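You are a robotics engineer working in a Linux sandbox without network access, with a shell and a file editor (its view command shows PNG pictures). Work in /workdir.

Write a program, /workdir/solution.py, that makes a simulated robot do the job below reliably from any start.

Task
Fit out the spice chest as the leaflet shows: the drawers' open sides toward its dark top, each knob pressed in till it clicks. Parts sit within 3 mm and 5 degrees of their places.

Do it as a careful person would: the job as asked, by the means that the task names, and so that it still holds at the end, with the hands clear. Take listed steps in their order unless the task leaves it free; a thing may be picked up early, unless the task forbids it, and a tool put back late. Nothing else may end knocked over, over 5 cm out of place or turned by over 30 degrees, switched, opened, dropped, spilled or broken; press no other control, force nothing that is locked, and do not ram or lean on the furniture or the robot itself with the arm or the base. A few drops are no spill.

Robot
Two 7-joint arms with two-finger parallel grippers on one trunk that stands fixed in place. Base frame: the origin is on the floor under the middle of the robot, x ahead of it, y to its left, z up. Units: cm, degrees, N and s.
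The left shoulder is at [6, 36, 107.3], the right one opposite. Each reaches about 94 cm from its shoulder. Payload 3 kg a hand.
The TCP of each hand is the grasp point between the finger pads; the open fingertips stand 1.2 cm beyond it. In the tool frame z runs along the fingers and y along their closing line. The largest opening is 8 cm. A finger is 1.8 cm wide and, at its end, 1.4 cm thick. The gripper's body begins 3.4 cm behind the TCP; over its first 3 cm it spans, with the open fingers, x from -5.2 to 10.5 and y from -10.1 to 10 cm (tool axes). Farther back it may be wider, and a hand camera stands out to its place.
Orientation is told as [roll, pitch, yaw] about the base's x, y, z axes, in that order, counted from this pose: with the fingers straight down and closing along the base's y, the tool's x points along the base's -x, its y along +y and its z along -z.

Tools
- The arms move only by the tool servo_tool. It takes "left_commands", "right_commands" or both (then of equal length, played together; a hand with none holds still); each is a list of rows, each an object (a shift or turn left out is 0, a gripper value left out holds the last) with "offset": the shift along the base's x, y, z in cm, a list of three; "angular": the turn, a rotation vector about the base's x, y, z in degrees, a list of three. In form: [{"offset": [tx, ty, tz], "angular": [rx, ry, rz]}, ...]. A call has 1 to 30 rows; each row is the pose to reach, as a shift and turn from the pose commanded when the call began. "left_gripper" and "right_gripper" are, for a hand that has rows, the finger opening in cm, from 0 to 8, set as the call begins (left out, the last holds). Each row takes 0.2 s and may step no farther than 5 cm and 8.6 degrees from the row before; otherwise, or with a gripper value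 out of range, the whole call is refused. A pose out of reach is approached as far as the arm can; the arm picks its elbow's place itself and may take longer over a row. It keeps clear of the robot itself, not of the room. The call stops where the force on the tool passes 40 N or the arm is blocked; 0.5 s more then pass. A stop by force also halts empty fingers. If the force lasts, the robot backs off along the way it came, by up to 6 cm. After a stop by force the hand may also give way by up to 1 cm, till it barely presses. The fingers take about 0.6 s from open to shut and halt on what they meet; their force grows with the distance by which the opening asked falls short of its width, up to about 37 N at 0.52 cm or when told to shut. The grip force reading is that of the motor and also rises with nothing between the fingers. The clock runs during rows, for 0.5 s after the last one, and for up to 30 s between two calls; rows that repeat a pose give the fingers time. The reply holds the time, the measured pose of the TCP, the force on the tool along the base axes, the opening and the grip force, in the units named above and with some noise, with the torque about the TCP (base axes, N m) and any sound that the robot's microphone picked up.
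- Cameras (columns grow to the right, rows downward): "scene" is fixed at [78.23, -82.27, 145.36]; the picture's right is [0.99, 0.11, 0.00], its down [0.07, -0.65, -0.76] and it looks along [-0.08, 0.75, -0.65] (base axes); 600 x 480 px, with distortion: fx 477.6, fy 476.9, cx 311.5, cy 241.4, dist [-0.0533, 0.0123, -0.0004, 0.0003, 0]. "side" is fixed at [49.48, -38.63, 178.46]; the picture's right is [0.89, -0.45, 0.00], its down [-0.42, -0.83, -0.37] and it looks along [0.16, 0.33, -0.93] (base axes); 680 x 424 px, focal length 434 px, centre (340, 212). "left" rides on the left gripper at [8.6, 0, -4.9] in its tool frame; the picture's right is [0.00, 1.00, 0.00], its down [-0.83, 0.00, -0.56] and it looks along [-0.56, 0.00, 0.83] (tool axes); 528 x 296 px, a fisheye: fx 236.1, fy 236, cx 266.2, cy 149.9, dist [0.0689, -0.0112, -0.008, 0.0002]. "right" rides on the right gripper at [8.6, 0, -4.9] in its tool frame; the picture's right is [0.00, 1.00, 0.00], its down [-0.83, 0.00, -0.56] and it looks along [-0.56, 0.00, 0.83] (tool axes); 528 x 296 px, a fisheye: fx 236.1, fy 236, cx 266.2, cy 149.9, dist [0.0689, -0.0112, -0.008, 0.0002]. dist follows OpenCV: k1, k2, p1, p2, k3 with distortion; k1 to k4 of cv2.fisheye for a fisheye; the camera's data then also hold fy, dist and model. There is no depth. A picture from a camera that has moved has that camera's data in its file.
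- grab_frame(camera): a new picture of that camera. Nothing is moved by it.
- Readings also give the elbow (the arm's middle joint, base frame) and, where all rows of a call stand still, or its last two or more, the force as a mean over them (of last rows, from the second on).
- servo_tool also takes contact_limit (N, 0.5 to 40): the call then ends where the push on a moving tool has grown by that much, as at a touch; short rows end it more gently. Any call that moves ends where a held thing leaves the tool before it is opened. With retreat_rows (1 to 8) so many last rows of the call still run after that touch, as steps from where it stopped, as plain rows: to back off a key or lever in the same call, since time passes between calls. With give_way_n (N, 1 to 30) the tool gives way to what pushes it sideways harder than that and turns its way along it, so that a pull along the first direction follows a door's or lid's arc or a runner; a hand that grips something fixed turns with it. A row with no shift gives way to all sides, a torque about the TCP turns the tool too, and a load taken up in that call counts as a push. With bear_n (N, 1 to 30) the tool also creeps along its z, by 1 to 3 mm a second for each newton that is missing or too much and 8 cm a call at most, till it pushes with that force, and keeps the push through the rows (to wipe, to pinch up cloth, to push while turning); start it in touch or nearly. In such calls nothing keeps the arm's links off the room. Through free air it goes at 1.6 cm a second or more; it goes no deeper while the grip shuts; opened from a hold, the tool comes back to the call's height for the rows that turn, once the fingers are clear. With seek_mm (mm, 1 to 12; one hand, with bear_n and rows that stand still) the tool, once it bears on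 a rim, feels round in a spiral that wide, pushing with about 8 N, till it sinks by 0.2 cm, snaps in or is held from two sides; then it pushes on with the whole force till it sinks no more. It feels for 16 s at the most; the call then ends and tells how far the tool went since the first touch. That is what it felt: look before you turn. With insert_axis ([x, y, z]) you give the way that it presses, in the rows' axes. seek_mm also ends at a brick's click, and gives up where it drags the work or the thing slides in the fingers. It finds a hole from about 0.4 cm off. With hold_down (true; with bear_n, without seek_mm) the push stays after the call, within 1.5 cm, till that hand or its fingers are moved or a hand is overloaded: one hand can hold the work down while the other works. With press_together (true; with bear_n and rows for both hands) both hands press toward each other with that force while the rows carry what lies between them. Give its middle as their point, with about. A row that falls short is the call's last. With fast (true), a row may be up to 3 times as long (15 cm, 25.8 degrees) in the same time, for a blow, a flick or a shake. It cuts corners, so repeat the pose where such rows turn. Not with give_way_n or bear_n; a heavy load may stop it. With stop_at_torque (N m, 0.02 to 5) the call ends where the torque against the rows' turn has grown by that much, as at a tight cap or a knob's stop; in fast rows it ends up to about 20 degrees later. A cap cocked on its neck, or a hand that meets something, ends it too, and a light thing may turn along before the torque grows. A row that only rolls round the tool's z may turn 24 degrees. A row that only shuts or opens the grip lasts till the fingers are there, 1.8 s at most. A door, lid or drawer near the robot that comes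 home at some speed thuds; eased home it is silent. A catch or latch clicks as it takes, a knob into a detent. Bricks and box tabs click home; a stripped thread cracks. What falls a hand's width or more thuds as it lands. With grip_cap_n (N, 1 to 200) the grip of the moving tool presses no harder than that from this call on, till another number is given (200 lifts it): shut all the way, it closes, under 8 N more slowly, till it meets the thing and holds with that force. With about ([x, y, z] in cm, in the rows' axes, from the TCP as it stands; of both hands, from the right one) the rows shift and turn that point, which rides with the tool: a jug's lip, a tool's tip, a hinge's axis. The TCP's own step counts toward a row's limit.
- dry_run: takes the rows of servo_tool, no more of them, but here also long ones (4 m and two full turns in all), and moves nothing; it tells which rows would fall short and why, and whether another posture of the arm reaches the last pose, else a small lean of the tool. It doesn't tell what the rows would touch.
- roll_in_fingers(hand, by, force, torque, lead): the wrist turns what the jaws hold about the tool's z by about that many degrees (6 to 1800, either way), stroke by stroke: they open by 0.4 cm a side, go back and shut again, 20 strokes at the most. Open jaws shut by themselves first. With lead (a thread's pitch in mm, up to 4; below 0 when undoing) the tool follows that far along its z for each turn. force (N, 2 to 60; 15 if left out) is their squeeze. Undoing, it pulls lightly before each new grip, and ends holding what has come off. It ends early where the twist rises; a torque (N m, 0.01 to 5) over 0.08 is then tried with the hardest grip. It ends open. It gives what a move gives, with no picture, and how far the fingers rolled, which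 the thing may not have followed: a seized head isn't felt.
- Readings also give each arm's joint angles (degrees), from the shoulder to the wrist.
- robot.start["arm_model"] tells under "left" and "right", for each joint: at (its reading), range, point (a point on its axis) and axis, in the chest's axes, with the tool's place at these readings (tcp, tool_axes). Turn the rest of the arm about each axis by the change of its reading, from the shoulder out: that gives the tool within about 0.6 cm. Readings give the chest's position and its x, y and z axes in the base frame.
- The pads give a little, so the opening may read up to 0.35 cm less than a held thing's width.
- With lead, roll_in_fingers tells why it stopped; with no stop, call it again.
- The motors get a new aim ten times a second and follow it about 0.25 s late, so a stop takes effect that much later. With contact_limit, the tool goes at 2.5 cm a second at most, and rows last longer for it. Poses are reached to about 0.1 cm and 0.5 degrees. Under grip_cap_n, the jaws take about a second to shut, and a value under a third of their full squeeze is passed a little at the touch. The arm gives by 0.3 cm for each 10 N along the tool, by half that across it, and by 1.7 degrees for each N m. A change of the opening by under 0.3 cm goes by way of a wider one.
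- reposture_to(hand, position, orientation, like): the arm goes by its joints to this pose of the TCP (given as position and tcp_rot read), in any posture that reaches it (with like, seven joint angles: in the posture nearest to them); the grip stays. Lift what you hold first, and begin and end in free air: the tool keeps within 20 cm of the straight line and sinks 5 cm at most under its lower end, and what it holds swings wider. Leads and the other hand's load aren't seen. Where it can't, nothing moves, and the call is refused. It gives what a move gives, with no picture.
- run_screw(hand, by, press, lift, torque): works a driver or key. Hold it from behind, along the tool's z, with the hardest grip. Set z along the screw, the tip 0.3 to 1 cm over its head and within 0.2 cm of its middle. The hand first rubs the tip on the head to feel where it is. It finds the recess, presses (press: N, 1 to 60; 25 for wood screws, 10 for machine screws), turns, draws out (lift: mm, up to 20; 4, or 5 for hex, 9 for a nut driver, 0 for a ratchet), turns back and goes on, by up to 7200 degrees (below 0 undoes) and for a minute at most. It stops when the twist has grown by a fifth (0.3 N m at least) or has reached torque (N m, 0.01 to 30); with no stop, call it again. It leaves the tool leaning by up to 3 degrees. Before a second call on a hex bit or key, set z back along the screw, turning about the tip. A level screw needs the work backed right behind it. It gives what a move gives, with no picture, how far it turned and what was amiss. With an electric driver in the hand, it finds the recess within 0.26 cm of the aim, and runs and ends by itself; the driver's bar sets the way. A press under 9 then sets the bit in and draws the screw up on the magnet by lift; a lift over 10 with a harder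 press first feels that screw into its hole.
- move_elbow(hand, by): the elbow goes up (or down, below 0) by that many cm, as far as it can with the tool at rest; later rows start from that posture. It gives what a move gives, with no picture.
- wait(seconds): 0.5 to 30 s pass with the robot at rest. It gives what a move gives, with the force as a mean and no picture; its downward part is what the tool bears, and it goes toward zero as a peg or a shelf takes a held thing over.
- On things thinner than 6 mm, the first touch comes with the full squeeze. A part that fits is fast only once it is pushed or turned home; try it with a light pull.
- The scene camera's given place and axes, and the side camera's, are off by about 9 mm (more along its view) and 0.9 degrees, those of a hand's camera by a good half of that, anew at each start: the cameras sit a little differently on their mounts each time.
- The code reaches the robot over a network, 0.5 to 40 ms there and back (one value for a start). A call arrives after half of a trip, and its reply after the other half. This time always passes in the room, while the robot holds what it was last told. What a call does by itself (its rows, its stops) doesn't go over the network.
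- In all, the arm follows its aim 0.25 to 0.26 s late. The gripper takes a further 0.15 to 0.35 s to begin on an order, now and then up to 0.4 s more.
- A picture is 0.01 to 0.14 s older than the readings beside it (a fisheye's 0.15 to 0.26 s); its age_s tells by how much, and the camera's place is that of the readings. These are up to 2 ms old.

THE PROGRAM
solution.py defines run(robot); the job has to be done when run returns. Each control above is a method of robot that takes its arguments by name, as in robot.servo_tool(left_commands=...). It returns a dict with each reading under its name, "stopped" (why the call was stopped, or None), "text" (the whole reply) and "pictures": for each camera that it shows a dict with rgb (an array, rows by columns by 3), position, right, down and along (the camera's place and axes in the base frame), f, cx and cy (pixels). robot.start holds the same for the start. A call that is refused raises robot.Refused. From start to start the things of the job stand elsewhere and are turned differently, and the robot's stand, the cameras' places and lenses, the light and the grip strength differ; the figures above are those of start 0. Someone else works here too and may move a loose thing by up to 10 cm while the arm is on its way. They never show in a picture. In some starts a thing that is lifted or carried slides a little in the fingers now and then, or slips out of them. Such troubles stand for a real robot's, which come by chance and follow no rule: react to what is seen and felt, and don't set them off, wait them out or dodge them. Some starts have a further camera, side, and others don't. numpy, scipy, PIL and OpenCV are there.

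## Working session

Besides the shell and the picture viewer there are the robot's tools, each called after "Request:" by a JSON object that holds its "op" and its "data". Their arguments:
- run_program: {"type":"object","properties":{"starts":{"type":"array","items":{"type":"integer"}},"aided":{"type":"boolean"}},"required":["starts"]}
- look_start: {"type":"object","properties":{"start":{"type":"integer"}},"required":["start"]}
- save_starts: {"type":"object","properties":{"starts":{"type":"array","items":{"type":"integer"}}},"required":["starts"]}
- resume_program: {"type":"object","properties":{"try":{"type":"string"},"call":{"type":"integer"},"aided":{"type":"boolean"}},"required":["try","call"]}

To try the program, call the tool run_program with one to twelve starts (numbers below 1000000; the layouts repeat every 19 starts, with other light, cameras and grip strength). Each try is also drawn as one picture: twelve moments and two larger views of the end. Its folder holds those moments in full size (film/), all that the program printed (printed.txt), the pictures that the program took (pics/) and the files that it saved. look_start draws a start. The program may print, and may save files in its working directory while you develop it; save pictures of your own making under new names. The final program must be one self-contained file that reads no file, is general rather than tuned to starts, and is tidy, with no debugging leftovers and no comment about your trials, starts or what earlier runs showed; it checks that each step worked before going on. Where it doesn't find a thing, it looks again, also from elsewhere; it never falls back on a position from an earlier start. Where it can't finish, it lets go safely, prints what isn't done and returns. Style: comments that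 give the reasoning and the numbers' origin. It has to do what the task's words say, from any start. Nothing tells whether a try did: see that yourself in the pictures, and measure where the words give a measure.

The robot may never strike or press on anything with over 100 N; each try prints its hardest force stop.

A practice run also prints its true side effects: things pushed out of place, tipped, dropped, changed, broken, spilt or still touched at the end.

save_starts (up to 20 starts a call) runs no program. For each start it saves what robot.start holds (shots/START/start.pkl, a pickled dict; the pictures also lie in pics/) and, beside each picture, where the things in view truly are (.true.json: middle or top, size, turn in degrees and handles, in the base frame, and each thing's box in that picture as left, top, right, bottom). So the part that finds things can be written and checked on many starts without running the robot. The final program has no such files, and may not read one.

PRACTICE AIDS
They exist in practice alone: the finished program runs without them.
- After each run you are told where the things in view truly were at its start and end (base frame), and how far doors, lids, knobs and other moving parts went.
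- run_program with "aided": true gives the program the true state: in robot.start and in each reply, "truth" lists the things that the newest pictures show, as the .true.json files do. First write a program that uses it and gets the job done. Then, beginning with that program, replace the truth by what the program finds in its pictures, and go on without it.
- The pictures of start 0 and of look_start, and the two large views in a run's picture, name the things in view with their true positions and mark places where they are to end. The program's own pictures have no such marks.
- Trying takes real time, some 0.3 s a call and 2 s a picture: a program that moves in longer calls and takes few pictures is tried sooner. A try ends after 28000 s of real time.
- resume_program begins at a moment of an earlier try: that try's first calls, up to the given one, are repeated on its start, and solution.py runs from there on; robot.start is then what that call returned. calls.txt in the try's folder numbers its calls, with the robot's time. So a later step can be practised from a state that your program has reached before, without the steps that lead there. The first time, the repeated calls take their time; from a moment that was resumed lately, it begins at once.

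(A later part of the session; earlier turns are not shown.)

```bash
cd /workdir && cat src/45_fallen.py src/50_arm.py
```

```text
# ---------------------------------------------------------------------------------------------
# Finding a part that has fallen and may lean any way: straight edges that no known thing explains
# are matched between views, and the part's outline is swung round each of them.
# ---------------------------------------------------------------------------------------------
class Sketch:
    """The unexplained straight edges of a view, redrawn without distortion round a place."""

    FOCAL, HALF = 280.0, 270  # pixels; about as fine as the picture, and 44 degrees to each side

    def __init__(self, view, place, known):
        ahead = unit(place - view.eye)
        self.eye, self.axes = view.eye, frame_of(view.eye, unit(np.cross(ahead, [1, 0, 0])), ahead)[:3, :3]
        grid = np.dstack(np.meshgrid(*[np.arange(2 * self.HALF + 1)] * 2))
        tint = view.tints(view.pixels(self.eye + self.rays(grid)))
        ends = [cv2.createLineSegmentDetector().detect(np.clip(128 + 90 * image, 0, 255).astype(np.uint8))[0]
                for image in (tint[..., :2].mean(axis=2), tint[..., 0] - tint[..., 2])]
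        ends = np.vstack([found.reshape(-1, 2, 2) for found in ends if found is not None] + [np.empty((0, 2, 2))])
        ends = ends[np.linalg.norm(ends[:, 1] - ends[:, 0], axis=1) > 9]
        outlines = [np.empty((0, 2, 3))]
        for thing in known:
            points, tangents = thing.shape.edges(to_local(thing.pose, view.eye))
            shows = ~view.hidden(to_world(thing.pose, points), [other for other in known if other is not thing])
            outlines.append(to_world(thing.pose, points[shows, None] + tangents[shows, None] * [[-0.35], [0.35]]))
        self.draw(self.pixels(np.vstack(outlines)))
        along = ends[:, :1] + np.linspace(0.1, 0.9, 7)[:, None] * (ends[:, 1:] - ends[:, :1])
        heading = unit(ends[:, 1:] - ends[:, :1])
        wood = np.max([self.sample(woodiness(tint), along + side * heading[..., ::-1] * [1, -1]) for side in (-2, 2)], axis=0)
        points = (self.eye + 25 * self.rays(along)).reshape(-1, 3)
        new = view.covers(points, view.pixels(points)).reshape(wood.shape) * wood * (self.match(along, heading) < 0.4)
        self.ends = ends[new.mean(axis=1) > 0.35]
        self.draw(self.ends)

    def rays(self, pixels):
        return np.concatenate([(pixels - self.HALF) / self.FOCAL, np.ones(pixels.shape[:-1] + (1,))], axis=-1) @ self.axes.T

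    def pixels(self, points):
        local = (points - self.eye) @ self.axes
        return self.HALF + self.FOCAL * local[..., :2] / np.maximum(local[..., 2:], 1)

    def sample(self, field, pixels):
        index = np.clip(np.rint(pixels), 0, 2 * self.HALF).astype(np.int32)
        return field[index[..., 1], index[..., 0]]

    def draw(self, segments):
        """Keep the segments as a blurred field of twice their directions."""
        field = np.zeros((2 * self.HALF + 1,) * 2 + (2,), np.float32)
        for start, end in np.clip(segments, -9999, 9999):
            doubled = (unit(end - start) @ [1, 1j]) ** 2
            cv2.line(field, *[tuple(map(int, np.rint(point))) for point in (start, end)], (doubled.real, doubled.imag))
        field = 5.5 * cv2.GaussianBlur(field, (0, 0), 2).view(np.complex64)[..., 0]
        self.field = np.pad((field / np.maximum(np.abs(field), 1))[1:-1, 1:-1], 1)

    def match(self, pixels, headings):
        """How well edges with these places and directions agree with the drawn ones, from 0 to 1."""
        doubled = (headings[..., 0] - 1j * headings[..., 1]) ** 2
        found = self.sample(self.field, pixels) * doubled / (np.abs(doubled) + 1e-12)
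        return np.maximum(found.real - np.abs(found.imag), 0)

    def agreement(self, points, directions):
        pixels = self.pixels(points)
        return self.match(pixels, self.pixels(points + 0.1 * directions) - pixels)


def shared_lines(sketches, space, count):
    """The ends of the lines, within a box, that most sketches show."""
    lines = [np.empty((0, 2, 3))]
    for first, second in itertools.combinations(sketches, 2):
        rays = [sketch.rays(sketch.ends) for sketch in (first, second)]
        normals = [unit(np.cross(ray[:, 0], ray[:, 1])) for ray in rays]
        one, two = np.nonzero(np.abs(normals[0] @ normals[1].T) < 0.98)

        def pierce(eye, ray, origin, normal):
            return eye + ray * ((normal @ (origin - eye))[:, None] / np.einsum('nij,nj->ni', ray, normal))[..., None]

        ends = np.hstack([pierce(first.eye, rays[0][one], second.eye, normals[1][two]),
                          pierce(second.eye, rays[1][two], first.eye, normals[0][one])])
        along = np.einsum('nij,nj->ni', ends, unit(ends[:, 1] - ends[:, 0]))
        overlap = np.minimum(along[:, 1], along[:, 2:].max(axis=1)) - np.maximum(along[:, 0], along[:, 2:].min(axis=1))
        ends = np.take_along_axis(ends, np.argsort(along, axis=1)[:, 1:3, None], axis=1)
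        lines.append(ends[(overlap > 1.2) & (overlap < 17) & (depth_in(space[None], ends.mean(axis=1))[:, 0] > 0)])
    lines = np.vstack(lines)
    spans = lines[:, 1:] - lines[:, :1]
    points = lines[:, :1] + np.linspace(0.05, 0.95, 8)[:, None] * spans
    votes = sum((sketch.agreement(points, unit(spans)).mean(axis=1) for sketch in sketches), np.zeros(len(lines)))
    merits = (votes - 1.5) * np.sqrt(np.linalg.norm(spans[:, 0], axis=1))  # any pair gives two votes
    found = []
    while len(found) < count and merits.max(initial=0) > 0:
        start, end = lines[merits.argmax()]
        found.append((start, end))
        merits[np.linalg.norm(np.cross(lines - start, unit(end - start)), axis=2).max(axis=1) < 0.3] = 0
    return found


def fallen_guesses(kind, views, place, front, known, count):
    """The poses of a boxy thing, with one edge on a shared line, that explain most of the sketches."""
    place = np.r_[place[:2], TABLE + 4]
    views = [view for view in views_of(place, views) if view.pose[:3, 2] @ unit(place - view.eye) > 0.7]
    thing, sketches = Thing(kind, np.eye(4)), [Sketch(view, place, known) for view in views[:7]]
    points, directions = [], []
    for axis, signs in itertools.product(range(3), itertools.product((-1, 1), repeat=2)):
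        shares = np.linspace(-1, 1, 2 * int(thing.half[axis] / 0.9) + 1)[1::2]
        points += [np.insert(np.array(signs, float), axis, share) * thing.half for share in shares]
        directions += [np.eye(3)[axis]] * len(shares)
    points, directions = np.array(points), np.array(directions)
    normals = np.sign(points) * (1 - directions)  # of the two faces that meet at each point
    rolls = np.array([pose(turn=(angle, 0, 0)) for angle in range(0, 360, 6)])
    trials = []
    space = box(front + 0.8, 96, *BENCH[:, 1], TABLE - 0.5, TABLE + 17)  # clear of the bench's edge and the leaflet
    for start, end in shared_lines(sketches, space, 30):
        length, along = np.linalg.norm(end - start), unit(end - start)
        across = unit(np.cross(along, np.eye(3)[np.abs(along).argmin()]))
        line = frame_of((start + end) / 2, across, np.cross(along, across))
        for order in itertools.permutations(range(3)):
            half, turn = thing.half[list(order)], np.eye(4)
            turn[:3, :3] = np.eye(3)[list(order)] * np.linalg.det(np.eye(3)[list(order)])
            slack = half[0] - length / 2 + 0.5
            if slack < 0 or half[0] < 1:
                continue
            frames = np.vstack([line @ rolls @ pose((shift, *half[1:])) @ turn for shift in np.arange(-slack, slack + 0.2, 0.4)])
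            frames = frames[frames[:, 2, 3] - np.abs(frames[:, 2, :3]) @ thing.half > TABLE - 0.5]
            axes = frames[:, :3, :3].transpose(0, 2, 1)
            world, score = points @ axes + frames[:, None, :3, 3], np.zeros(len(frames))
            for sketch in sketches:
                eye = np.einsum('nij,nj->ni', axes, sketch.eye - frames[:, :3, 3])
                shows = (normals * (eye[:, None] - points) > 0).any(axis=2)
                score += ((sketch.agreement(world, directions @ axes) - 0.15) * shows).sum(axis=1)
            trials += [(score[k], frames[k]) for k in np.argsort(-score)[:5]]
    guesses = []
    for _, frame in sorted(trials, key=lambda trial: -trial[0]):
        guess = Thing(kind, frame @ pose(-thing.centre))
        if not overlaps(guess, known) and all(cKDTree(other.corners).query(guess.corners)[0].max() > 0.7 for other in guesses):
            guesses.append(guess)
        if len(guesses) == count:
            break
    return [[guess.pose] + [guess.pose @ thing.half_turn(0)] * ('drawer' in kind) for guess in guesses]
# ---------------------------------------------------------------------------------------------
# Arms
# ---------------------------------------------------------------------------------------------
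DOWNWARD = pose(turn=(0, 180, 0))  # the tool at roll, pitch and yaw 0
ROW_SHIFT, ROW_TURN = 4.6, 8.0  # a little under what servo_tool allows for one row
GIVE = 0.03  # of the arm along the tool, in cm for each N


class Mishap(Exception):
    """A step did not go as planned.  The things round `place` have to be looked at again."""

    def __init__(self, message, place=None):
        super().__init__(message)
        self.place = place


def tool_pose(position, yaw, lean=(0, 0)):
    """Fingers down, turned by `yaw`, then leant by a rotation vector about the base's x and y."""
    return pose(position, (*lean, 0)) @ pose(turn=(0, 0, yaw)) @ DOWNWARD


def tool_angles(side, tool):
    """The lean and yaw of tool_pose(), with the yaw unwound to the turn that this arm would make."""
    up = -tool[:3, 2]
    lean = unit(np.array([-up[1], up[0]])) * np.degrees(np.arccos(np.clip(up[2], -1, 1)))
    yaw = yaw_of(pose(turn=(*-lean, 0)) @ tool @ DOWNWARD)
    outward = tool[:3, 3] - SHOULDER[side]
    middle = np.degrees(np.arctan2(outward[1], outward[0])) + ROLL_MIDDLE[side] + posture(side, tool)[1]
    return np.r_[lean, middle + wrapped(yaw - middle)]


def backed_off(tool, distance):
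    """The tool drawn off a thing between its fingers, as steeply upward as they allow."""
    return shifted(tool, distance * unit(UP - tool[2, 1] * tool[:3, 1]))


def between(first, second, share):
    step = pose(turn=share * turn_between(first, second))
    result = step @ first
    result[:3, 3] = first[:3, 3] + share * (second[:3, 3] - first[:3, 3])
    return result


def nearest_on(path, frame):
    """The pose along a path of poses that comes nearest to this one's place."""
    points = np.array(path)[:, :3, 3]
    legs = np.diff(points, axis=0)
    shares = np.clip(((frame[:3, 3] - points[:-1]) * legs).sum(axis=1) / ((legs ** 2).sum(axis=1) + 1e-9), 0, 1)
    k = np.linalg.norm(points[:-1] + shares[:, None] * legs - frame[:3, 3], axis=1).argmin()
    return between(path[k], path[k + 1], shares[k])


class Hand:
    """One arm: its last readings, the pose that it was last told, and what it holds."""

    def __init__(self, robot, side):
        self.robot, self.side, self.camera, self.other = robot, side, Camera(), None
        self.held, self.hold, self.width = None, None, 0.0  # a thing, its pose in the tool frame, its width there
        self.failures = []  # tool poses at which something went wrong
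        self.clicked = False  # since this was last cleared
        self.read(robot.start)
        self.aim = self.tool.copy()

    def read(self, reply):
        self.reply = reply
        self.tool = np.eye(4)
        self.tool[:3, :3] = Rotation.from_euler('xyz', reply[self.side + '_tcp_rot'], degrees=True).as_matrix()
        self.tool[:3, 3] = reply[self.side + '_position']
        self.tool = self.tool @ DOWNWARD
        self.swivel = swivel_of(self.side, self.tool, reply[self.side + '_elbow'])
        self.force = np.array(reply[self.side + '_force'], float)
        self.opening = reply[self.side + '_opening']
        self.clicked |= 'snap' in reply['text']
        if self.held:
            thing, before = self.held, self.held.middle
            thing.pose = self.tool @ self.hold
            if self.opening < self.width - 0.35 or 'left the tool' in reply['text']:
                self.held, self.aim, thing.lost = None, self.tool.copy(), True
                way = before - thing.middle  # the hand has gone on by some 10 cm before a loss is noticed
                thing.pose = shifted(thing.pose, min(10, np.linalg.norm(way)) * unit(way))
                thing.pose[2, 3] += TABLE - thing.corners[:, 2].min()
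                raise Mishap(f'the {thing.kind} slipped out of the fingers', thing.middle)

    def play(self, poses, opening=None, **options):
        """Send poses as rows.  Returns why the arm stopped early, or None."""
        for start in range(0, len(poses), 30):
            part = poses[start:start + 30]
            rows = {self.side + '_commands': [
                {'offset': (row[:3, 3] - self.aim[:3, 3]).tolist(), 'angular': turn_between(self.aim, row).tolist()}
                for row in part]}
            if opening is not None:
                rows[self.side + '_gripper'] = float(opening)
            try:
                self.read(self.robot.servo_tool(**rows, **options))
            except self.robot.Refused as refusal:
                raise Mishap(f'a move was refused: {refusal}') from None
            stopped, text = self.reply['stopped'], self.reply['text']
            if "on the row's line" in text:
                self.aim = nearest_on([self.aim] + part, self.tool)
            elif stopped or 'bear_n' in options or 'out of reach' in text:  # the robot now counts from where it is
                self.aim = self.tool.copy()
            else:
                self.aim = part[-1].copy()
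                continue
            return stopped if stopped or start + 30 >= len(poses) else self.move(poses[-1], **options)
        return None

    def route(self, stops, pace, here):
        """Rows from a pose through the stops, easing in and out of each leg."""
        rows = []
        for stop in stops:
            first, last = (np.r_[frame[:3, 3], tool_angles(self.side, frame)] for frame in (here, stop))
            change = last - first
            turn = np.linalg.norm(change[3:5]) + abs(change[5])
            count = int(np.ceil(max(np.linalg.norm(change[:3]) / ROW_SHIFT, turn / ROW_TURN, 1e-3) / pace))
            shares = [1] if count == 1 else (np.arange(count + 1) + 0.5).clip(0, count) / count
            for share in shares:
                state = first + share * change
                rows.append(tool_pose(state[:3], state[5], state[3:5]))
            here = stop
        return rows

    def move(self, *stops, pace=1.0, **options):
        return self.play(self.route(stops, pace, self.aim), **options)

    def pause(self):
        """Let the arm come to rest.  Rows count from the pose last commanded, which is not reported,
        so `aim` is drawn toward the readings: only in part where sticking joints explain the miss."""
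        self.read(self.robot.wait(seconds=0.5))
        shift, turn = self.tool[:3, 3] - self.aim[:3, 3], turn_between(self.aim, self.tool)
        self.aim = between(self.aim, self.tool, 0.3 if np.linalg.norm(shift) < 0.3 and np.linalg.norm(turn) < 1 else 1)

    def settle(self, target):
        """Go to a pose as exactly as the joints allow."""
        self.move(target, pace=0.4)
        for _ in range(2):
            self.pause()
            if np.linalg.norm(target[:2, 3] - self.tool[:2, 3]) < 0.12:
                break
            self.move(target)

    def creep(self, depth, force):
        """Straight down until a touch.  A stop acts 0.25 s late, so the rows are only 1 mm long."""
        steps = np.linspace(0, depth, min(30, int(np.ceil(depth / 0.1))) + 1)[1:]
        return self.play([shifted(self.aim, -step * UP) for step in steps], contact_limit=force)

    def set_opening(self, opening):
        return self.play([self.aim], opening=opening)

    def look(self):
        """A picture, once the arm has come to rest: it is up to 0.26 s older than its readings."""
        self.pause()
        picture = self.robot.grab_frame(camera=self.side)['pictures'][self.side]
        return View(picture, self.camera, (self.tool, self.opening), (self.other.tool, self.other.opening))

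    def reluctance(self, tools):
        """An added cost for tool poses like those that have failed, so that another way is tried."""
        cost = 0.0
        for failure in self.failures:
            near = np.linalg.norm(tools[..., :3, 3] - failure[:3, 3], axis=-1) < 2
            cost = cost + 1.5 * near * ((tools[..., :3, :3] * failure[:3, :3]).sum(axis=(-1, -2)) > 2.9)
        return cost

    def solids(self, tools=None, opening=None):
        """The arm and what it holds, where it is or at other poses."""
        tools = self.tool[None] if tools is None else np.array(tools)
        parts = [arm_solids(self.side, tools, max(self.opening, opening or 0), self.swivel)]
        if self.held:
            parts.append(solids(self.held.bounds, tools @ self.hold))
        return np.concatenate(parts, axis=1)
```

```bash
cd /workdir && cat src/60_grips.py
```

```text
# ---------------------------------------------------------------------------------------------
# Choosing grips and viewpoints
# ---------------------------------------------------------------------------------------------
TILTS = np.radians(np.arange(-60, 61, 7.5))
PAD = np.array([[x, 0, z] for x in (-0.6, 0, 0.6) for z in (-0.4, 0, 0.4, 0.8)])  # points well within a finger pad
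PAD_CORNERS = np.array([[x, 0, 1.0] for x in (-0.7, 0.7)])  # all that a leaning finger gets onto a flat board


def frame_of(origin, closing, ahead):
    result = np.eye(4)
    result[:3, :3], result[:3, 3] = np.array([np.cross(closing, ahead), closing, ahead]).T, origin
    return result


def fan(origin, closing, inward, tilts=TILTS):
    """Tool poses at one point, tilted about the closing line, and both ways round."""
    return [frame_of(origin, way * closing, np.cos(tilt) * inward + np.sin(tilt) * np.cross(closing, inward))
            for tilt in tilts for way in (-1, 1)]


def board_grips(thing):
    """Across any side that fits between the fingers, from any of the four faces in between."""
    axes, tools, widths, costs = np.eye(3), [], [], []
    for closing, outer, along in itertools.permutations(range(3)):
        if thing.half[closing] > 3.65:
            continue
        furthest = max(0.0, thing.half[along] - 0.9)
        for side, shift, depth in itertools.product((-1, 1), np.unique(np.linspace(-furthest, furthest, 7)),
                                                    (-1.0, -0.8, -0.55, -0.2, 0.2, 0.6, 1.0)):
            origin = thing.centre + side * (thing.half[outer] - depth) * axes[outer] + shift * axes[along]
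            poses = fan(origin, axes[closing], -side * axes[outer])
            tools += poses
            widths += [2 * thing.half[closing]] * len(poses)
            # Best is the middle, across the thickness, with the pads just all on the wood.
            costs += [0.2 * abs(shift) + 0.8 * abs(depth - 0.6) + 1.5 * (closing != 1)] * len(poses)
    tools, widths, costs = np.array(tools), np.array(widths), np.array(costs)

    def touching(spots):
        """How many of these spots lie on wood, on the finger that has fewer."""
        pads = spots + np.multiply.outer(np.outer((-1, 1), widths / 2 - 0.25), axes[1])[..., None, :]
        pads = pads @ tools[:, :3, :3].transpose(0, 2, 1) + tools[:, None, :3, 3]
        on_wood = depth_in(thing.shape.boxes, pads.reshape(-1, 3)).max(axis=1) > 0
        return on_wood.reshape(pads.shape[:3]).sum(axis=2).min(axis=0)

    area = touching(PAD)
    keep = (area >= 3) | (touching(PAD_CORNERS) > 0) & (widths > 1) & (thing.kind in BOARDS)
    keep &= gaps(solids(HAND[~FINGERS], tools), solids_of([thing]), 0.6) > 0.4
    return tools[keep], widths[keep], (costs + 0.06 * (len(PAD) - area) + 1.0 * (area < 3))[keep]


def knob_grips(thing):
    """Across the head, which may lie a little beyond the middle of the pads."""
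    tools, costs = [], []
    for angle in np.radians(np.arange(0, 180, 15)):
        for tool in fan((0, 0, HEAD), np.array([np.cos(angle), np.sin(angle), 0]), -UP, np.radians(np.arange(-165, 166, 7.5))):
            for aside, short in ((0, 0.15), (0, 0.45), (0, 0.75), (-0.35, 0.7), (0.35, 0.7)):
                tools.append(tool @ pose((aside, 0, -short)))
                costs.append(2 * short ** 2 + 2 * abs(aside))
    return np.array(tools), np.full(len(tools), 2 * HEAD_RADIUS), np.array(costs)


def case_grips(thing):
    """Across a wall, clear of its grooves and of the feet; or, as when it is full, across a foot or
    the strip of the top that stands proud of the walls."""
    ways = []
    for normal, inner, outer in (((1, 0, 0), 7.6, 8.8), ((-1, 0, 0), 7.6, 8.8), ((0, -1, 0), 7.7, 8.9), ((0, 1, 0), 7.7, 9.83)):
        ways += [(np.multiply(normal, (inner + outer) / 2) + shift * np.cross(UP, normal) + (RIM - 0.8) * UP,
                  normal, outer - inner, 0.1 * abs(shift)) for shift in (-4.2, 0, 4.2)]
    ways += [((x, 9.365, RIM + FINGERTIP + 0.12), (0, 1, 0), 0.93, 2 + 0.1 * abs(x)) for x in (-7, -3.5, 0, 3.5, 7)]
    ways += [((x, -9.95, RIM - 0.8), (1, 0, 0), 3.56, 2) for x in (-7.02, 7.02)]
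    grips = [(tool, width, cost) for origin, closing, width, cost in ways
             for tool in fan(origin, np.array(closing, float), -UP, TILTS[5:-5])]
    return tuple(map(np.array, zip(*grips)))


@functools.cache
def grips_of(kind):
    """The ways to hold a kind of thing: tool poses in its frame, its width there, and their costs."""
    return {'knob': knob_grips, 'case': case_grips}.get(kind, board_grips)(Thing(kind, np.eye(4)))


def opening_for(width):
    return np.minimum(8.0, width + 1.5)


# Where each hand waits, and the room that it then takes from the other one, which has to pass under it.
PARKED = {'left': tool_pose((56, 38, 103), 0), 'right': tool_pose((54, -50, 103), 0)}
TAKEN = {side: grown(arm_solids(other, np.array([shifted(PARKED[other], -drop * UP) for drop in (0, 8)]), 8.0), 2.0).reshape(-1, 5, 3)
         for side, other in (('left', 'right'), ('right', 'left'))}


def crowding(side, tools, widths, obstacles):
    """What nearness to other things costs a hand that is about to shut, or has just opened."""
    arms = arm_solids(side, tools, opening_for(widths))
    gap = gaps(arms, obstacles, 0.8)
    return np.where((gap < 0) | (gaps(arms, np.concatenate([BENCH_TOP, TAKEN[side]]), 0.1) < 0), np.inf, 2 * (1 - gap / 0.8) ** 2)


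# Tool poses with the fingertips at the origin.
POKES = np.array([tool_pose((0, 0, 0), yaw, lean * level_pose(0, 0, 0, angle)[:2, 0]) @ pose((0, 0, -FINGERTIP))
                  for yaw in range(0, 360, 15) for lean in (0, 15, 30, 45) for angle in range(0, 360 if lean else 1, 45)])


def poking(hand, tools, obstacles):
    """What tool poses cost a hand with shut fingers."""
    return strain(hand.side, tools) + crowding(hand.side, tools, np.full(len(tools), -1.5), obstacles)


# `pick` and `grip` are tool poses in the thing's frame: before and after the fingers shut.
Plan = collections.namedtuple('Plan', 'cost hand thing pick grip width goal')


class Holds:
    """The grips by which a hand can take a thing where it is, or the one in which it has it.  With
    `ends`, only those in which it could be brought to one of these poses, turned about the vertical."""

    def __init__(self, hand, thing, obstacles, ends=None):
        self.hand, self.thing, self.obstacles = hand, thing, obstacles
        if hand.held is thing:
            self.picks = self.grips = inverse(hand.hold)[None]
            self.widths, self.costs = np.array([hand.width]), np.zeros(1)
            return
        grips, widths, costs = grips_of(thing.kind)
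        picks = grips
        if thing.kind in STEPS and thing.kind != 'knob' and upright_stretch(hand.side, thing.middle) > STRETCH - 1:
            # Leaning adds reach.  A part may be taken askew, since it tips into line as the fingers shut;
            # a board has 6 degrees of play in the rest.
            some = np.flatnonzero((widths < 5) & (costs < 1))
            for skew in (-4, 4) if thing.kind in BOARDS else (-10, -5, 5, 10):
                picks = np.concatenate([picks, grips[some] @ pose(turn=(skew, 0, 0))])
                grips, widths = np.concatenate([grips, grips[some]]), np.r_[widths, widths[some]]
                costs = np.r_[costs, costs[some] + 0.25 * abs(skew)]
        tools = thing.pose @ picks
        costs = costs + strain(hand.side, tools) + hand.reluctance(tools)
        if ends is not None:
            costs[(np.array(ends)[:, 2, :3] @ grips[:, :3, 2].T).min(axis=0) > -np.cos(np.radians(MOST_LEAN))] = np.inf
        open_ = np.isfinite(costs)
        costs[open_] += crowding(hand.side, tools[open_], widths[open_], obstacles)
        keep = np.isfinite(costs)
        self.picks, self.grips, self.widths, self.costs = picks[keep], grips[keep], widths[keep], costs[keep]

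    def best(self, goals, extra=0.0, spare=0.0, most_lean=MOST_LEAN):
        """The cheapest grip that also brings the thing to one of the goals, or at least to `spare`
        above it.  `extra` is each goal's own cost."""
        side = self.hand.side
        tools = shifted(np.array(goals)[:, None] @ self.grips, spare * UP)
        costs = self.costs + strain(side, tools, most_lean) + self.hand.reluctance(tools) + np.reshape(extra, (-1, 1))
        costs = np.where(stretch(side, shifted(tools, 6 * UP)) > STRETCH, np.inf, costs).ravel()  # it comes from above
        tools, order, best = tools.reshape(-1, 4, 4), np.argsort(costs), None
        for start in range(0, min(3000, np.isfinite(costs).sum()), 150):
            batch = order[start:start + 150]
            if best and costs[batch[0]] >= best.cost:
                break
            total = costs[batch] + crowding(side, tools[batch], self.widths[batch % len(self.grips)], self.obstacles)
            if total.min() < (best.cost if best else np.inf):
                goal, k = divmod(batch[total.argmin()], len(self.grips))
                best = Plan(total.min(), self.hand, self.thing, self.picks[k], self.grips[k], self.widths[k], goals[goal])
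        return best


def cheapest(plans):
    return min(filter(None, plans), key=lambda plan: plan.cost, default=None)


def meeting(tools, others, obstacles, place):
    """The cost and pose of the best way for a part to be in both hands near a place: both lean alike,
    toward each other.  `tools` gives, for each side, its grip and opening."""
    left, right = (tools[side][0][:3, 2] for side in ('left', 'right'))
    between_ = inverse(frame_of(np.mean([grip[:3, 3] for grip, _ in tools.values()], axis=0), unit(right - left), unit(left + right)))
    frames = np.array([tool_pose(place + shift, yaw, (0, -lean)) @ between_ for yaw in range(-75, 76, 15) for lean in (0, 15)
                       for shift in itertools.product((0, 5), (-8, 0, 8), (0, 4, 8))])
    costs, arms = 0.1 * (frames[:, :3, 3] - place)[:, 2], []
    for side, (grip, opening) in tools.items():
        costs += strain(side, frames @ grip) + 0.01 * strain(side, shifted(frames @ grip, 7 * UP))
        arms.append(arm_solids(side, frames @ grip, opening))
        costs[gaps(np.concatenate([arms[-1], solids(others, frames)], axis=1), obstacles) < 2.5] = np.inf
    for k in np.argsort(costs)[:min(20, np.isfinite(costs).sum())]:
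        if gaps(arms[0][k, None], arms[1][k])[0] > 1.5:
            return costs[k], frames[k]
    return np.inf, None


def passing(holds, seats, place):
    """Plans for the giver and the taker that pass a part on in the air, into a grip that can bring it
    to one of the seats, or at least stand it upright."""
    part, giver, taker = holds.thing, holds.hand, holds.hand.other
    grips, widths, costs = grips_of(part.kind)
    tools = np.array(seats)[:, None] @ grips
    lean = posture(taker.side, tools)[2].min(axis=0)
    costs = costs + np.minimum(strain(taker.side, tools, 32).min(axis=0), np.where(lean < 46, 4 + (lean / 25) ** 2, np.inf))
    useful = np.argsort(costs)[:min(600, np.isfinite(costs).sum())]
    hands = [solids(hand_boxes(opening_for(widths[useful])), grips[useful] @ pose((0, 0, -back))) for back in (0, 4, 8)]
    pairs = []
    for k in np.argsort(holds.costs)[:60]:
        apart = np.degrees(np.arccos(np.clip(grips[useful, :3, 2] @ holds.grips[k, :3, 2], -1, 1)))
        room = gaps(np.concatenate(hands, axis=1), solids(hand_boxes(opening_for(holds.widths[k])), holds.grips[k]))
        total = holds.costs[k] + costs[useful] + 2 * (apart / 50) ** 2 - 0.5 * room
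        total[(room < 1.5) | (apart < 45) | (apart > 2 * MOST_LEAN)] = np.inf
        pairs += [(total[n], k, useful[n]) for n in np.argsort(total)[:3] if np.isfinite(total[n])]
    options = []
    for total, k, n in sorted(pairs)[:30]:
        cost, frame = meeting({giver.side: (holds.grips[k], opening_for(holds.widths[k])), taker.side: (grips[n], opening_for(widths[n]))},
                              part.bounds, holds.obstacles, place)
        if frame is not None:
            cost += holds.costs[k] + costs[n] + taker.reluctance(frame @ grips[n]) + giver.reluctance(frame @ holds.grips[k])
            options.append((Plan(cost, giver, part, holds.picks[k], holds.grips[k], holds.widths[k], frame),
                            Plan(cost, taker, part, grips[n], grips[n], widths[n], frame)))
    return min(options, key=lambda plans: plans[0].cost, default=None)


def view_table():
    """Places for a hand camera round a target at the origin, and tool poses that aim it there."""
    mount = frame_of((8.6, 0, -4.9), unit(np.array([-0.83, 0, -0.56])), unit(np.array([-0.56, 0, 0.83])))
    eyes, tools = [], []
    for azimuth, zenith, distance in itertools.product(range(0, 360, 20), (12, 30, 44, 56, 64), (21, 26, 31, 37)):
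        sight = level_pose(0, 0, 0, azimuth) @ pose(turn=(0, zenith, 0)) @ pose((0, 0, distance)) @ DOWNWARD
        eyes.append(sight[:3, 3])
        tools.append([sight @ pose(turn=(0, 0, roll)) @ inverse(mount) for roll in range(0, 360, 30)])
    return np.array(eyes), np.array(tools)


EYES, VIEW_TOOLS = view_table()
CLUTTER = block(45, 130, -130, 80, TABLE, TABLE + 10)  # where anything may be, even unseen


def viewpoint(hand, target, merits, obstacles):
    """The cost and tool pose of this hand's best view of a target, given a merit for each of EYES."""
    tools = shifted(VIEW_TOOLS, target)
    way = np.linalg.norm(tools[..., :3, 3] - hand.tool[:3, 3], axis=-1)
    way += 0.1 * np.abs(posture(hand.side, tools)[1] - posture(hand.side, hand.tool)[1])
    across = ramp(-np.sign(SHOULDER[hand.side][1]) * tools[..., 1, 3], 20, 40)  # it would fence the other arm in
    costs = (0.08 * strain(hand.side, tools, 50) + hand.reluctance(tools) + 0.004 * way + 2 * across - merits[:, None]).ravel()
    tools, order = tools.reshape(-1, 4, 4), np.argsort(costs)
    for start in range(0, np.isfinite(costs).sum(), 100):
        batch = order[start:start + 100]
        clear = batch[gaps(hand.solids(tools[batch], 8.0), np.concatenate([obstacles, CLUTTER, TAKEN[hand.side]])) > 2.0]
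        if len(clear):
            return costs[clear[0]], tools[clear[0]]
    return np.inf, None
```

```bash
cd /workdir && cat src/70_station.py
```

```text
# ---------------------------------------------------------------------------------------------
# Getting about, and keeping track of the things on the bench
# ---------------------------------------------------------------------------------------------
# In the order in which they are looked for: what is found earlier explains edges for the later.
KIT = {'case': 1, 'wide drawer': 1, 'small drawer': 4, 'rack': 1, 'lower shelf': 1, 'upper shelf': 1, 'rest': 1,
       'divider': 2, 'knob': 5}
# The left hand's tour, which the right one mirrors: x, y, z, yaw, lean about x and y.  Together the
# pictures show all of the bench within reach from several sides.
TOUR = ((58, 33, 101, 0, 0, 0), (66, 36, 100, 85, 0, 0), (75, 26, 101, 0, 0, 15), (70, 36, 100, -95, 0, 0),
        (80, 30, 101, -180, 0, -18), (80, 6, 102, -200, -8, -22), (70, 10, 99, -110, 0, 0), (62, 4, 98, -20, 0, 8))
QUARTERS = [np.array([x, y]) for x in (66, 84) for y in (-32, 0, 32)]  # middles of the bench's parts
CLEARANCE = 1.5  # on the way; the arm cuts corners by up to 1 cm
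SURE = 4.0  # log odds; more than any one picture can give


def raised(side, tool, height):
    """The tool lifted to a height, and drawn toward the shoulder as far as its reach then demands."""
    tool = shifted(tool, max(0.0, height - tool[2, 3]) * UP)
    inward = unit((SHOULDER[side] - tool[:3, 3]) * [1, 1, 0])
    return shifted(tool, 1.1 * max(0.0, stretch(side, tool) - STRETCH - 0.1) * inward)


def toward(direction, distance=24):
    """Merits for viewpoint(): best is to look from this direction and distance."""
    return 3 * (unit(EYES) @ unit(np.asarray(direction, float)) - 1) - 0.01 * np.abs(np.linalg.norm(EYES, axis=1) - distance)


class Station:
    """Both arms and all things of the job."""

    def __init__(self, robot):
        self.hands = [Hand(robot, 'left'), Hand(robot, 'right')]
        self.hands[0].other, self.hands[1].other = self.hands[::-1]
        self.things = [Thing(kind, np.eye(4)) for kind, number in KIT.items() for _ in range(number)]
        for thing in self.things:
            thing.lost = True
        self.case, self.rest = self.all('case')[0], self.all('rest')[0]
        self.front, self.walls = None, LEAFLET  # the bench's front edge, and what stands round it
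        self.tours = self.reviews = 0  # each new one looks from other places than the last

    def all(self, *kinds):
        return [thing for thing in self.things if thing.kind in kinds]

    @property
    def scene(self):
        return [thing for thing in self.things if not thing.lost]

    @property
    def standing(self):
        """What is neither in a hand nor fitted into the case."""
        return [thing for thing in self.things if not thing.host and all(hand.held is not thing for hand in self.hands)]

    def obstacles(self, *but, fitted=True):
        things = [thing for thing in self.standing if thing not in but] + [thing for thing in self.things if thing.host and fitted]
        return np.concatenate([solids_of(things), self.walls])

    def carry_along(self):
        """Keep the fitted parts with the case."""
        for thing in self.things:
            if thing.host:
                thing.pose = thing.host.pose @ thing.place

    def way(self, hand, target, opening):
        """Stops on a free way to the target: straight, or up, across and down, as low as may be."""
        fixed, arm = np.concatenate([self.obstacles()[:-len(self.walls)], BENCH_TOP]), hand.other.solids()[0]

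        def clear(start, end, least):
            body = hand.solids([start] + hand.route([end], 0.4, start), opening)
            apart = np.minimum(gaps(body, arm) - 1.8, gaps(body, self.walls) + 0.3)
            return gaps(body, fixed, CLEARANCE).min() >= least - 0.1 and apart.min() >= min(0, apart[0] - 0.1)

        at_start, at_end = gaps(hand.solids([hand.aim, target], opening), fixed, CLEARANCE)
        for height in (0, 82, 85, 88, 90, 92, 94, 97, 100, 104, 110):
            first, last = raised(hand.side, hand.aim, height), raised(hand.side, target, height)
            if clear(first, last, CLEARANCE) and clear(hand.aim, first, at_start) and clear(last, target, at_end):
                return [stop for stop, end in ((first, hand.aim), (last, target)) if height > end[2, 3]] + [target]
        return None

    def travel(self, hand, target, opening=None, ask=True):
        """Go by a free way.  With `ask`, the other hand gives way if it has to."""
        stops = self.way(hand, target, opening)
        if not stops and ask and not hand.other.held:
            if not self.tries(self.park, hand.other, False):
                self.park(hand, False)
                self.park(hand.other, False)
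            stops = self.way(hand, target, opening)
        stopped = hand.move(*stops, opening=opening) if stops else 'no way is free'
        if stopped or np.linalg.norm(hand.tool[:3, 3] - target[:3, 3]) > 1 or np.linalg.norm(turn_between(hand.tool, target)) > 3:
            hand.failures.append(target)
            raise Mishap(f'the {hand.side} hand did not arrive: {stopped or "out of reach"}')

    @staticmethod
    def tries(move, *arguments):
        """Make a move that the job can do without.  Tells whether it worked."""
        try:
            move(*arguments)
        except Mishap:
            return False
        return True

    def park(self, hand, ask=True):
        if np.linalg.norm(hand.tool[:3, 3] - PARKED[hand.side][:3, 3]) > 1:
            self.travel(hand, PARKED[hand.side], ask=ask)

    def clear_for(self, hand, tools):
        """Send the other hand away if it would be close to this one at these poses."""
        if gaps(hand.solids(tools), hand.other.solids()[0]).min() < 2.5:
            self.park(hand.other, not hand.held)

    def look_at(self, target, merits):
        """A picture by whichever free hand gets the better view; as a list, empty if neither can."""
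        options = [(*viewpoint(hand, target, merits, self.obstacles()), hand) for hand in self.hands if not hand.held]
        _, tool, hand = min(options, key=lambda option: option[0])
        if tool is None:
            return []
        if np.linalg.norm(hand.other.tool[:2, 3] - target[:2]) < 22:
            self.park(hand.other)
        return [hand.look()] if self.tries(self.travel, hand, tool, 8.0) else []

    def look_round(self, place, azimuths):
        target = np.r_[place[:2], TABLE + 4]
        return [view for azimuth in np.radians(azimuths)
                for view in self.look_at(target, toward([np.cos(azimuth), np.sin(azimuth), 1.6], 30))]

    def tour(self):
        views, offset = [], level_pose(0, 0, 0, 140 * self.tours)[:3, 0] * 2.5 * (self.tours > 0)
        self.tours += 1
        self.park(self.hands[1])
        for hand, sign in zip(self.hands, (1, -1)):
            for x, y, z, yaw, about_x, about_y in TOUR:
                tool = tool_pose(offset + (x, sign * y, z), sign * yaw, (sign * about_x, about_y))
                if not hand.held and self.tries(self.travel, hand, tool, 8.0):
                    views.append(hand.look())
            self.park(hand)
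        return views

    def survey(self):
        """Find everything, and correct the cameras' mounts on it."""
        views = self.tour()
        learn_bench(views)
        front, left = bench_edges(views)
        self.walls = np.concatenate([LEAFLET, block(45, 130, left - 0.5, 90, TABLE, 200)])
        frame = calibrate_on_case(views)
        if frame is None:
            raise Mishap('the case is not to be seen')
        self.front, self.case.pose, self.case.lost = front, frame, False
        for _ in range(2):  # the more is found, the better the mounts are known, and the more is found
            fit([sliding(thing) for thing in self.scene], views, self.scene, (3, 2, 1.2), True)
            self.take_stock(views, BENCH)
        fit([sliding(thing) for thing in self.scene], views, self.scene, (1.5, 1), True)
        self.tell_faces(views)
        for thing in self.things:
            if thing.lost:
                raise Mishap(f'the {thing.kind} is not to be seen', self.case.middle)

    def vacant(self, kind):
        fitted = [thing.middle for thing in self.all(kind) if thing.host]
        return [place for place in STEPS[kind]
                if all(np.linalg.norm(Thing(kind, self.case.pose @ place).middle - middle) > 1 for middle in fitted)]

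    def take_stock(self, views, region, places=()):
        """Look for all that is lost: as it was laid out in the region, and fallen round the places."""
        if self.case.lost:
            self.find_case(views, region)
        for kind in KIT:
            # The shelves differ only by one groove, which tell_faces() reads.
            lost = [thing for thing in self.all(*(BOARDS[:2] if 'shelf' in kind else [kind])) if thing.lost]
            if not lost or kind in ('case', 'lower shelf'):
                continue
            known, area = self.scene, region
            shelves = [thing for thing in known if 'shelf' in thing.kind and thing in self.standing]
            if kind in ('rest', 'divider') and shelves and region is BENCH:
                area = around(shelves[0].middle, 18)
            guesses = (knob_guesses(views, area, known, len(lost), False) if kind == 'knob'
                       else upright_guesses(kind, views, area, known, len(lost)))
            guesses += [[self.case.pose @ thing.place] for thing in lost if thing.place is not None]
            options = rated(kind, guesses, views, known, sliding)
            for place in places if kind not in ('rest', 'rack') else ():
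                if sum(merit > CERTAIN and not overlaps(thing, known) for merit, thing in options) < len(lost):
                    guesses = (knob_guesses(views, around(place, 24), known, len(lost), True) if kind == 'knob'
                               else fallen_guesses(kind, views, place, self.front, known, 6 + 4 * len(lost)))
                    # With twice the freedom a fit always gains a little.
                    options += [(merit - 0.05, thing) for merit, thing in rated(kind, guesses, views, known, tumbling)]
            for merit, found in sorted(options, key=lambda option: -option[0]):
                if lost and merit > BELIEVED[kind] - 0.08 * bool(places) and not overlaps(found, self.scene):
                    thing = min(lost, key=lambda thing: np.linalg.norm(thing.middle - found.middle))
                    thing.pose, thing.lost, thing.signs = found.pose, False, np.zeros(2)
                    lost.remove(thing)
                    thing.bed_down()
                    self.note_if_in(thing)

    def note_if_in(self, part):
        """A part that has slipped over its opening may well have dropped into it."""
        if part.place is not None:
            seated = Thing(part.kind, self.case.pose @ part.place)
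            offset, lined_up = part.middle - seated.middle, np.abs(part.pose[:3, :3].T @ seated.pose[:3, :3]).diagonal()
            if (np.linalg.norm(offset[:2]) < 0.6 and offset[2] < entry_of(part.kind) - 0.3
                    and (part.pose[2, 2] > 0.95 if part.kind == 'knob' else lined_up.min() > 0.99)):
                part.host, part.pose = self.case, seated.pose
            else:
                part.place = None

    def find_case(self, views, region):
        trials, before = [], self.case.pose
        for frame in itertools.chain(*case_guesses(views, region)):
            self.case.pose = frame
            trials.append((self.confirm(self.case, views_of(frame[:3, 3], views)), self.case.pose))
        merit, frame = max(trials, key=lambda trial: trial[0], default=(0, None))
        self.case.lost = merit < BELIEVED['case']
        self.case.pose = before if self.case.lost else frame
        self.carry_along()

    def tell_faces(self, views):
        """Settle which side of each drawer is open, and which face of which shelf has no groove."""
        things = [thing for thing in self.standing if not thing.lost and ('drawer' in thing.kind or 'shelf' in thing.kind)]
        for thing in things:
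            read_faces(thing, views, self.scene)
        lower, upper = self.all(*BOARDS[:2])
        for thing in things:
            for side, slant in ((-1, 0), (1, 0), (-1, 0.7), (1, 0.7), (-1, -0.7), (1, -0.7), (None, 0)):
                if thing is lower and upper in things and upper.signs.min() < lower.signs.min():
                    lower.pose, upper.pose, lower.signs, upper.signs = upper.pose, lower.pose, upper.signs, lower.signs
                if thing.signs[0] > thing.signs[1]:
                    thing.turn_round()
                plain = thing is not lower or upper not in things or lower.signs[0] < min(0, upper.signs.min()) - SURE
                if thing is upper or side is None or plain and thing.signs[1] - thing.signs[0] > SURE:
                    break
                for view in self.look_at(thing.middle, toward(thing.pose[:3, :3] @ [slant, side, 0] + 0.8 * UP)):
                    for seen in things:
                        read_faces(seen, [view], self.scene)

    def confirm(self, thing, views, span=1.2):
        """Correct a thing's place from close views, and tell how well they then bear it out."""
        start, trials = thing.pose, []
        for search in (False, True):
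            thing.pose = start
            if search:
                align(sliding(thing), views, self.scene, (span, span, 0, 0, 0, 6 * (thing.kind != 'knob')))
            self.carry_along()
            fit([sliding(thing, 0.5, 4)], views, self.scene, (2, 1.2, 1.0))
            self.carry_along()
            trials.append((rating(thing, views, self.scene) - 0.02 * search, thing.pose))
        merit, frame = max(trials, key=lambda trial: trial[0])
        thing.pose = frame if merit > 0.7 * BELIEVED[thing.kind] else start
        self.carry_along()
        return merit

    def expect(self, thing, views):
        """As confirm(), for a thing that has to be there before the hand may go on."""
        if self.confirm(thing, views) < 0.85 * BELIEVED[thing.kind]:
            thing.lost = True
            raise Mishap(f'the {thing.kind} is not where it was', thing.middle)

    def check_round(self, place, views):
        """Correct the things round a place, and note those that the views do not bear out."""
        for thing in self.standing:
            if not thing.lost and np.linalg.norm(thing.middle[:2] - place[:2]) < 24:
                merit = self.confirm(thing, views)
                thing.lost = merit < 0.85 * BELIEVED[thing.kind] and support(thing, views, self.scene)[1] > 30

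    def review(self, place):
        """Look at a place again and correct what is known there.  While a thing is missing, look from
        more sides, and at last over the whole bench."""
        azimuths = np.array([120, 240, 180, 50, 310]) + 12 * (self.reviews % 3 - 1)
        self.reviews += 1
        views = self.look_round(place, azimuths[:2])
        self.check_round(place, views)
        if any(thing.lost for thing in self.things):
            views += self.look_round(place, azimuths[2:])
            self.check_round(place, views)
            self.take_stock(views, around(place, 24), [place])
        if any(thing.lost for thing in self.things):
            views += self.tour()
            self.take_stock(views, BENCH, QUARTERS)
        self.tell_faces(views)
```

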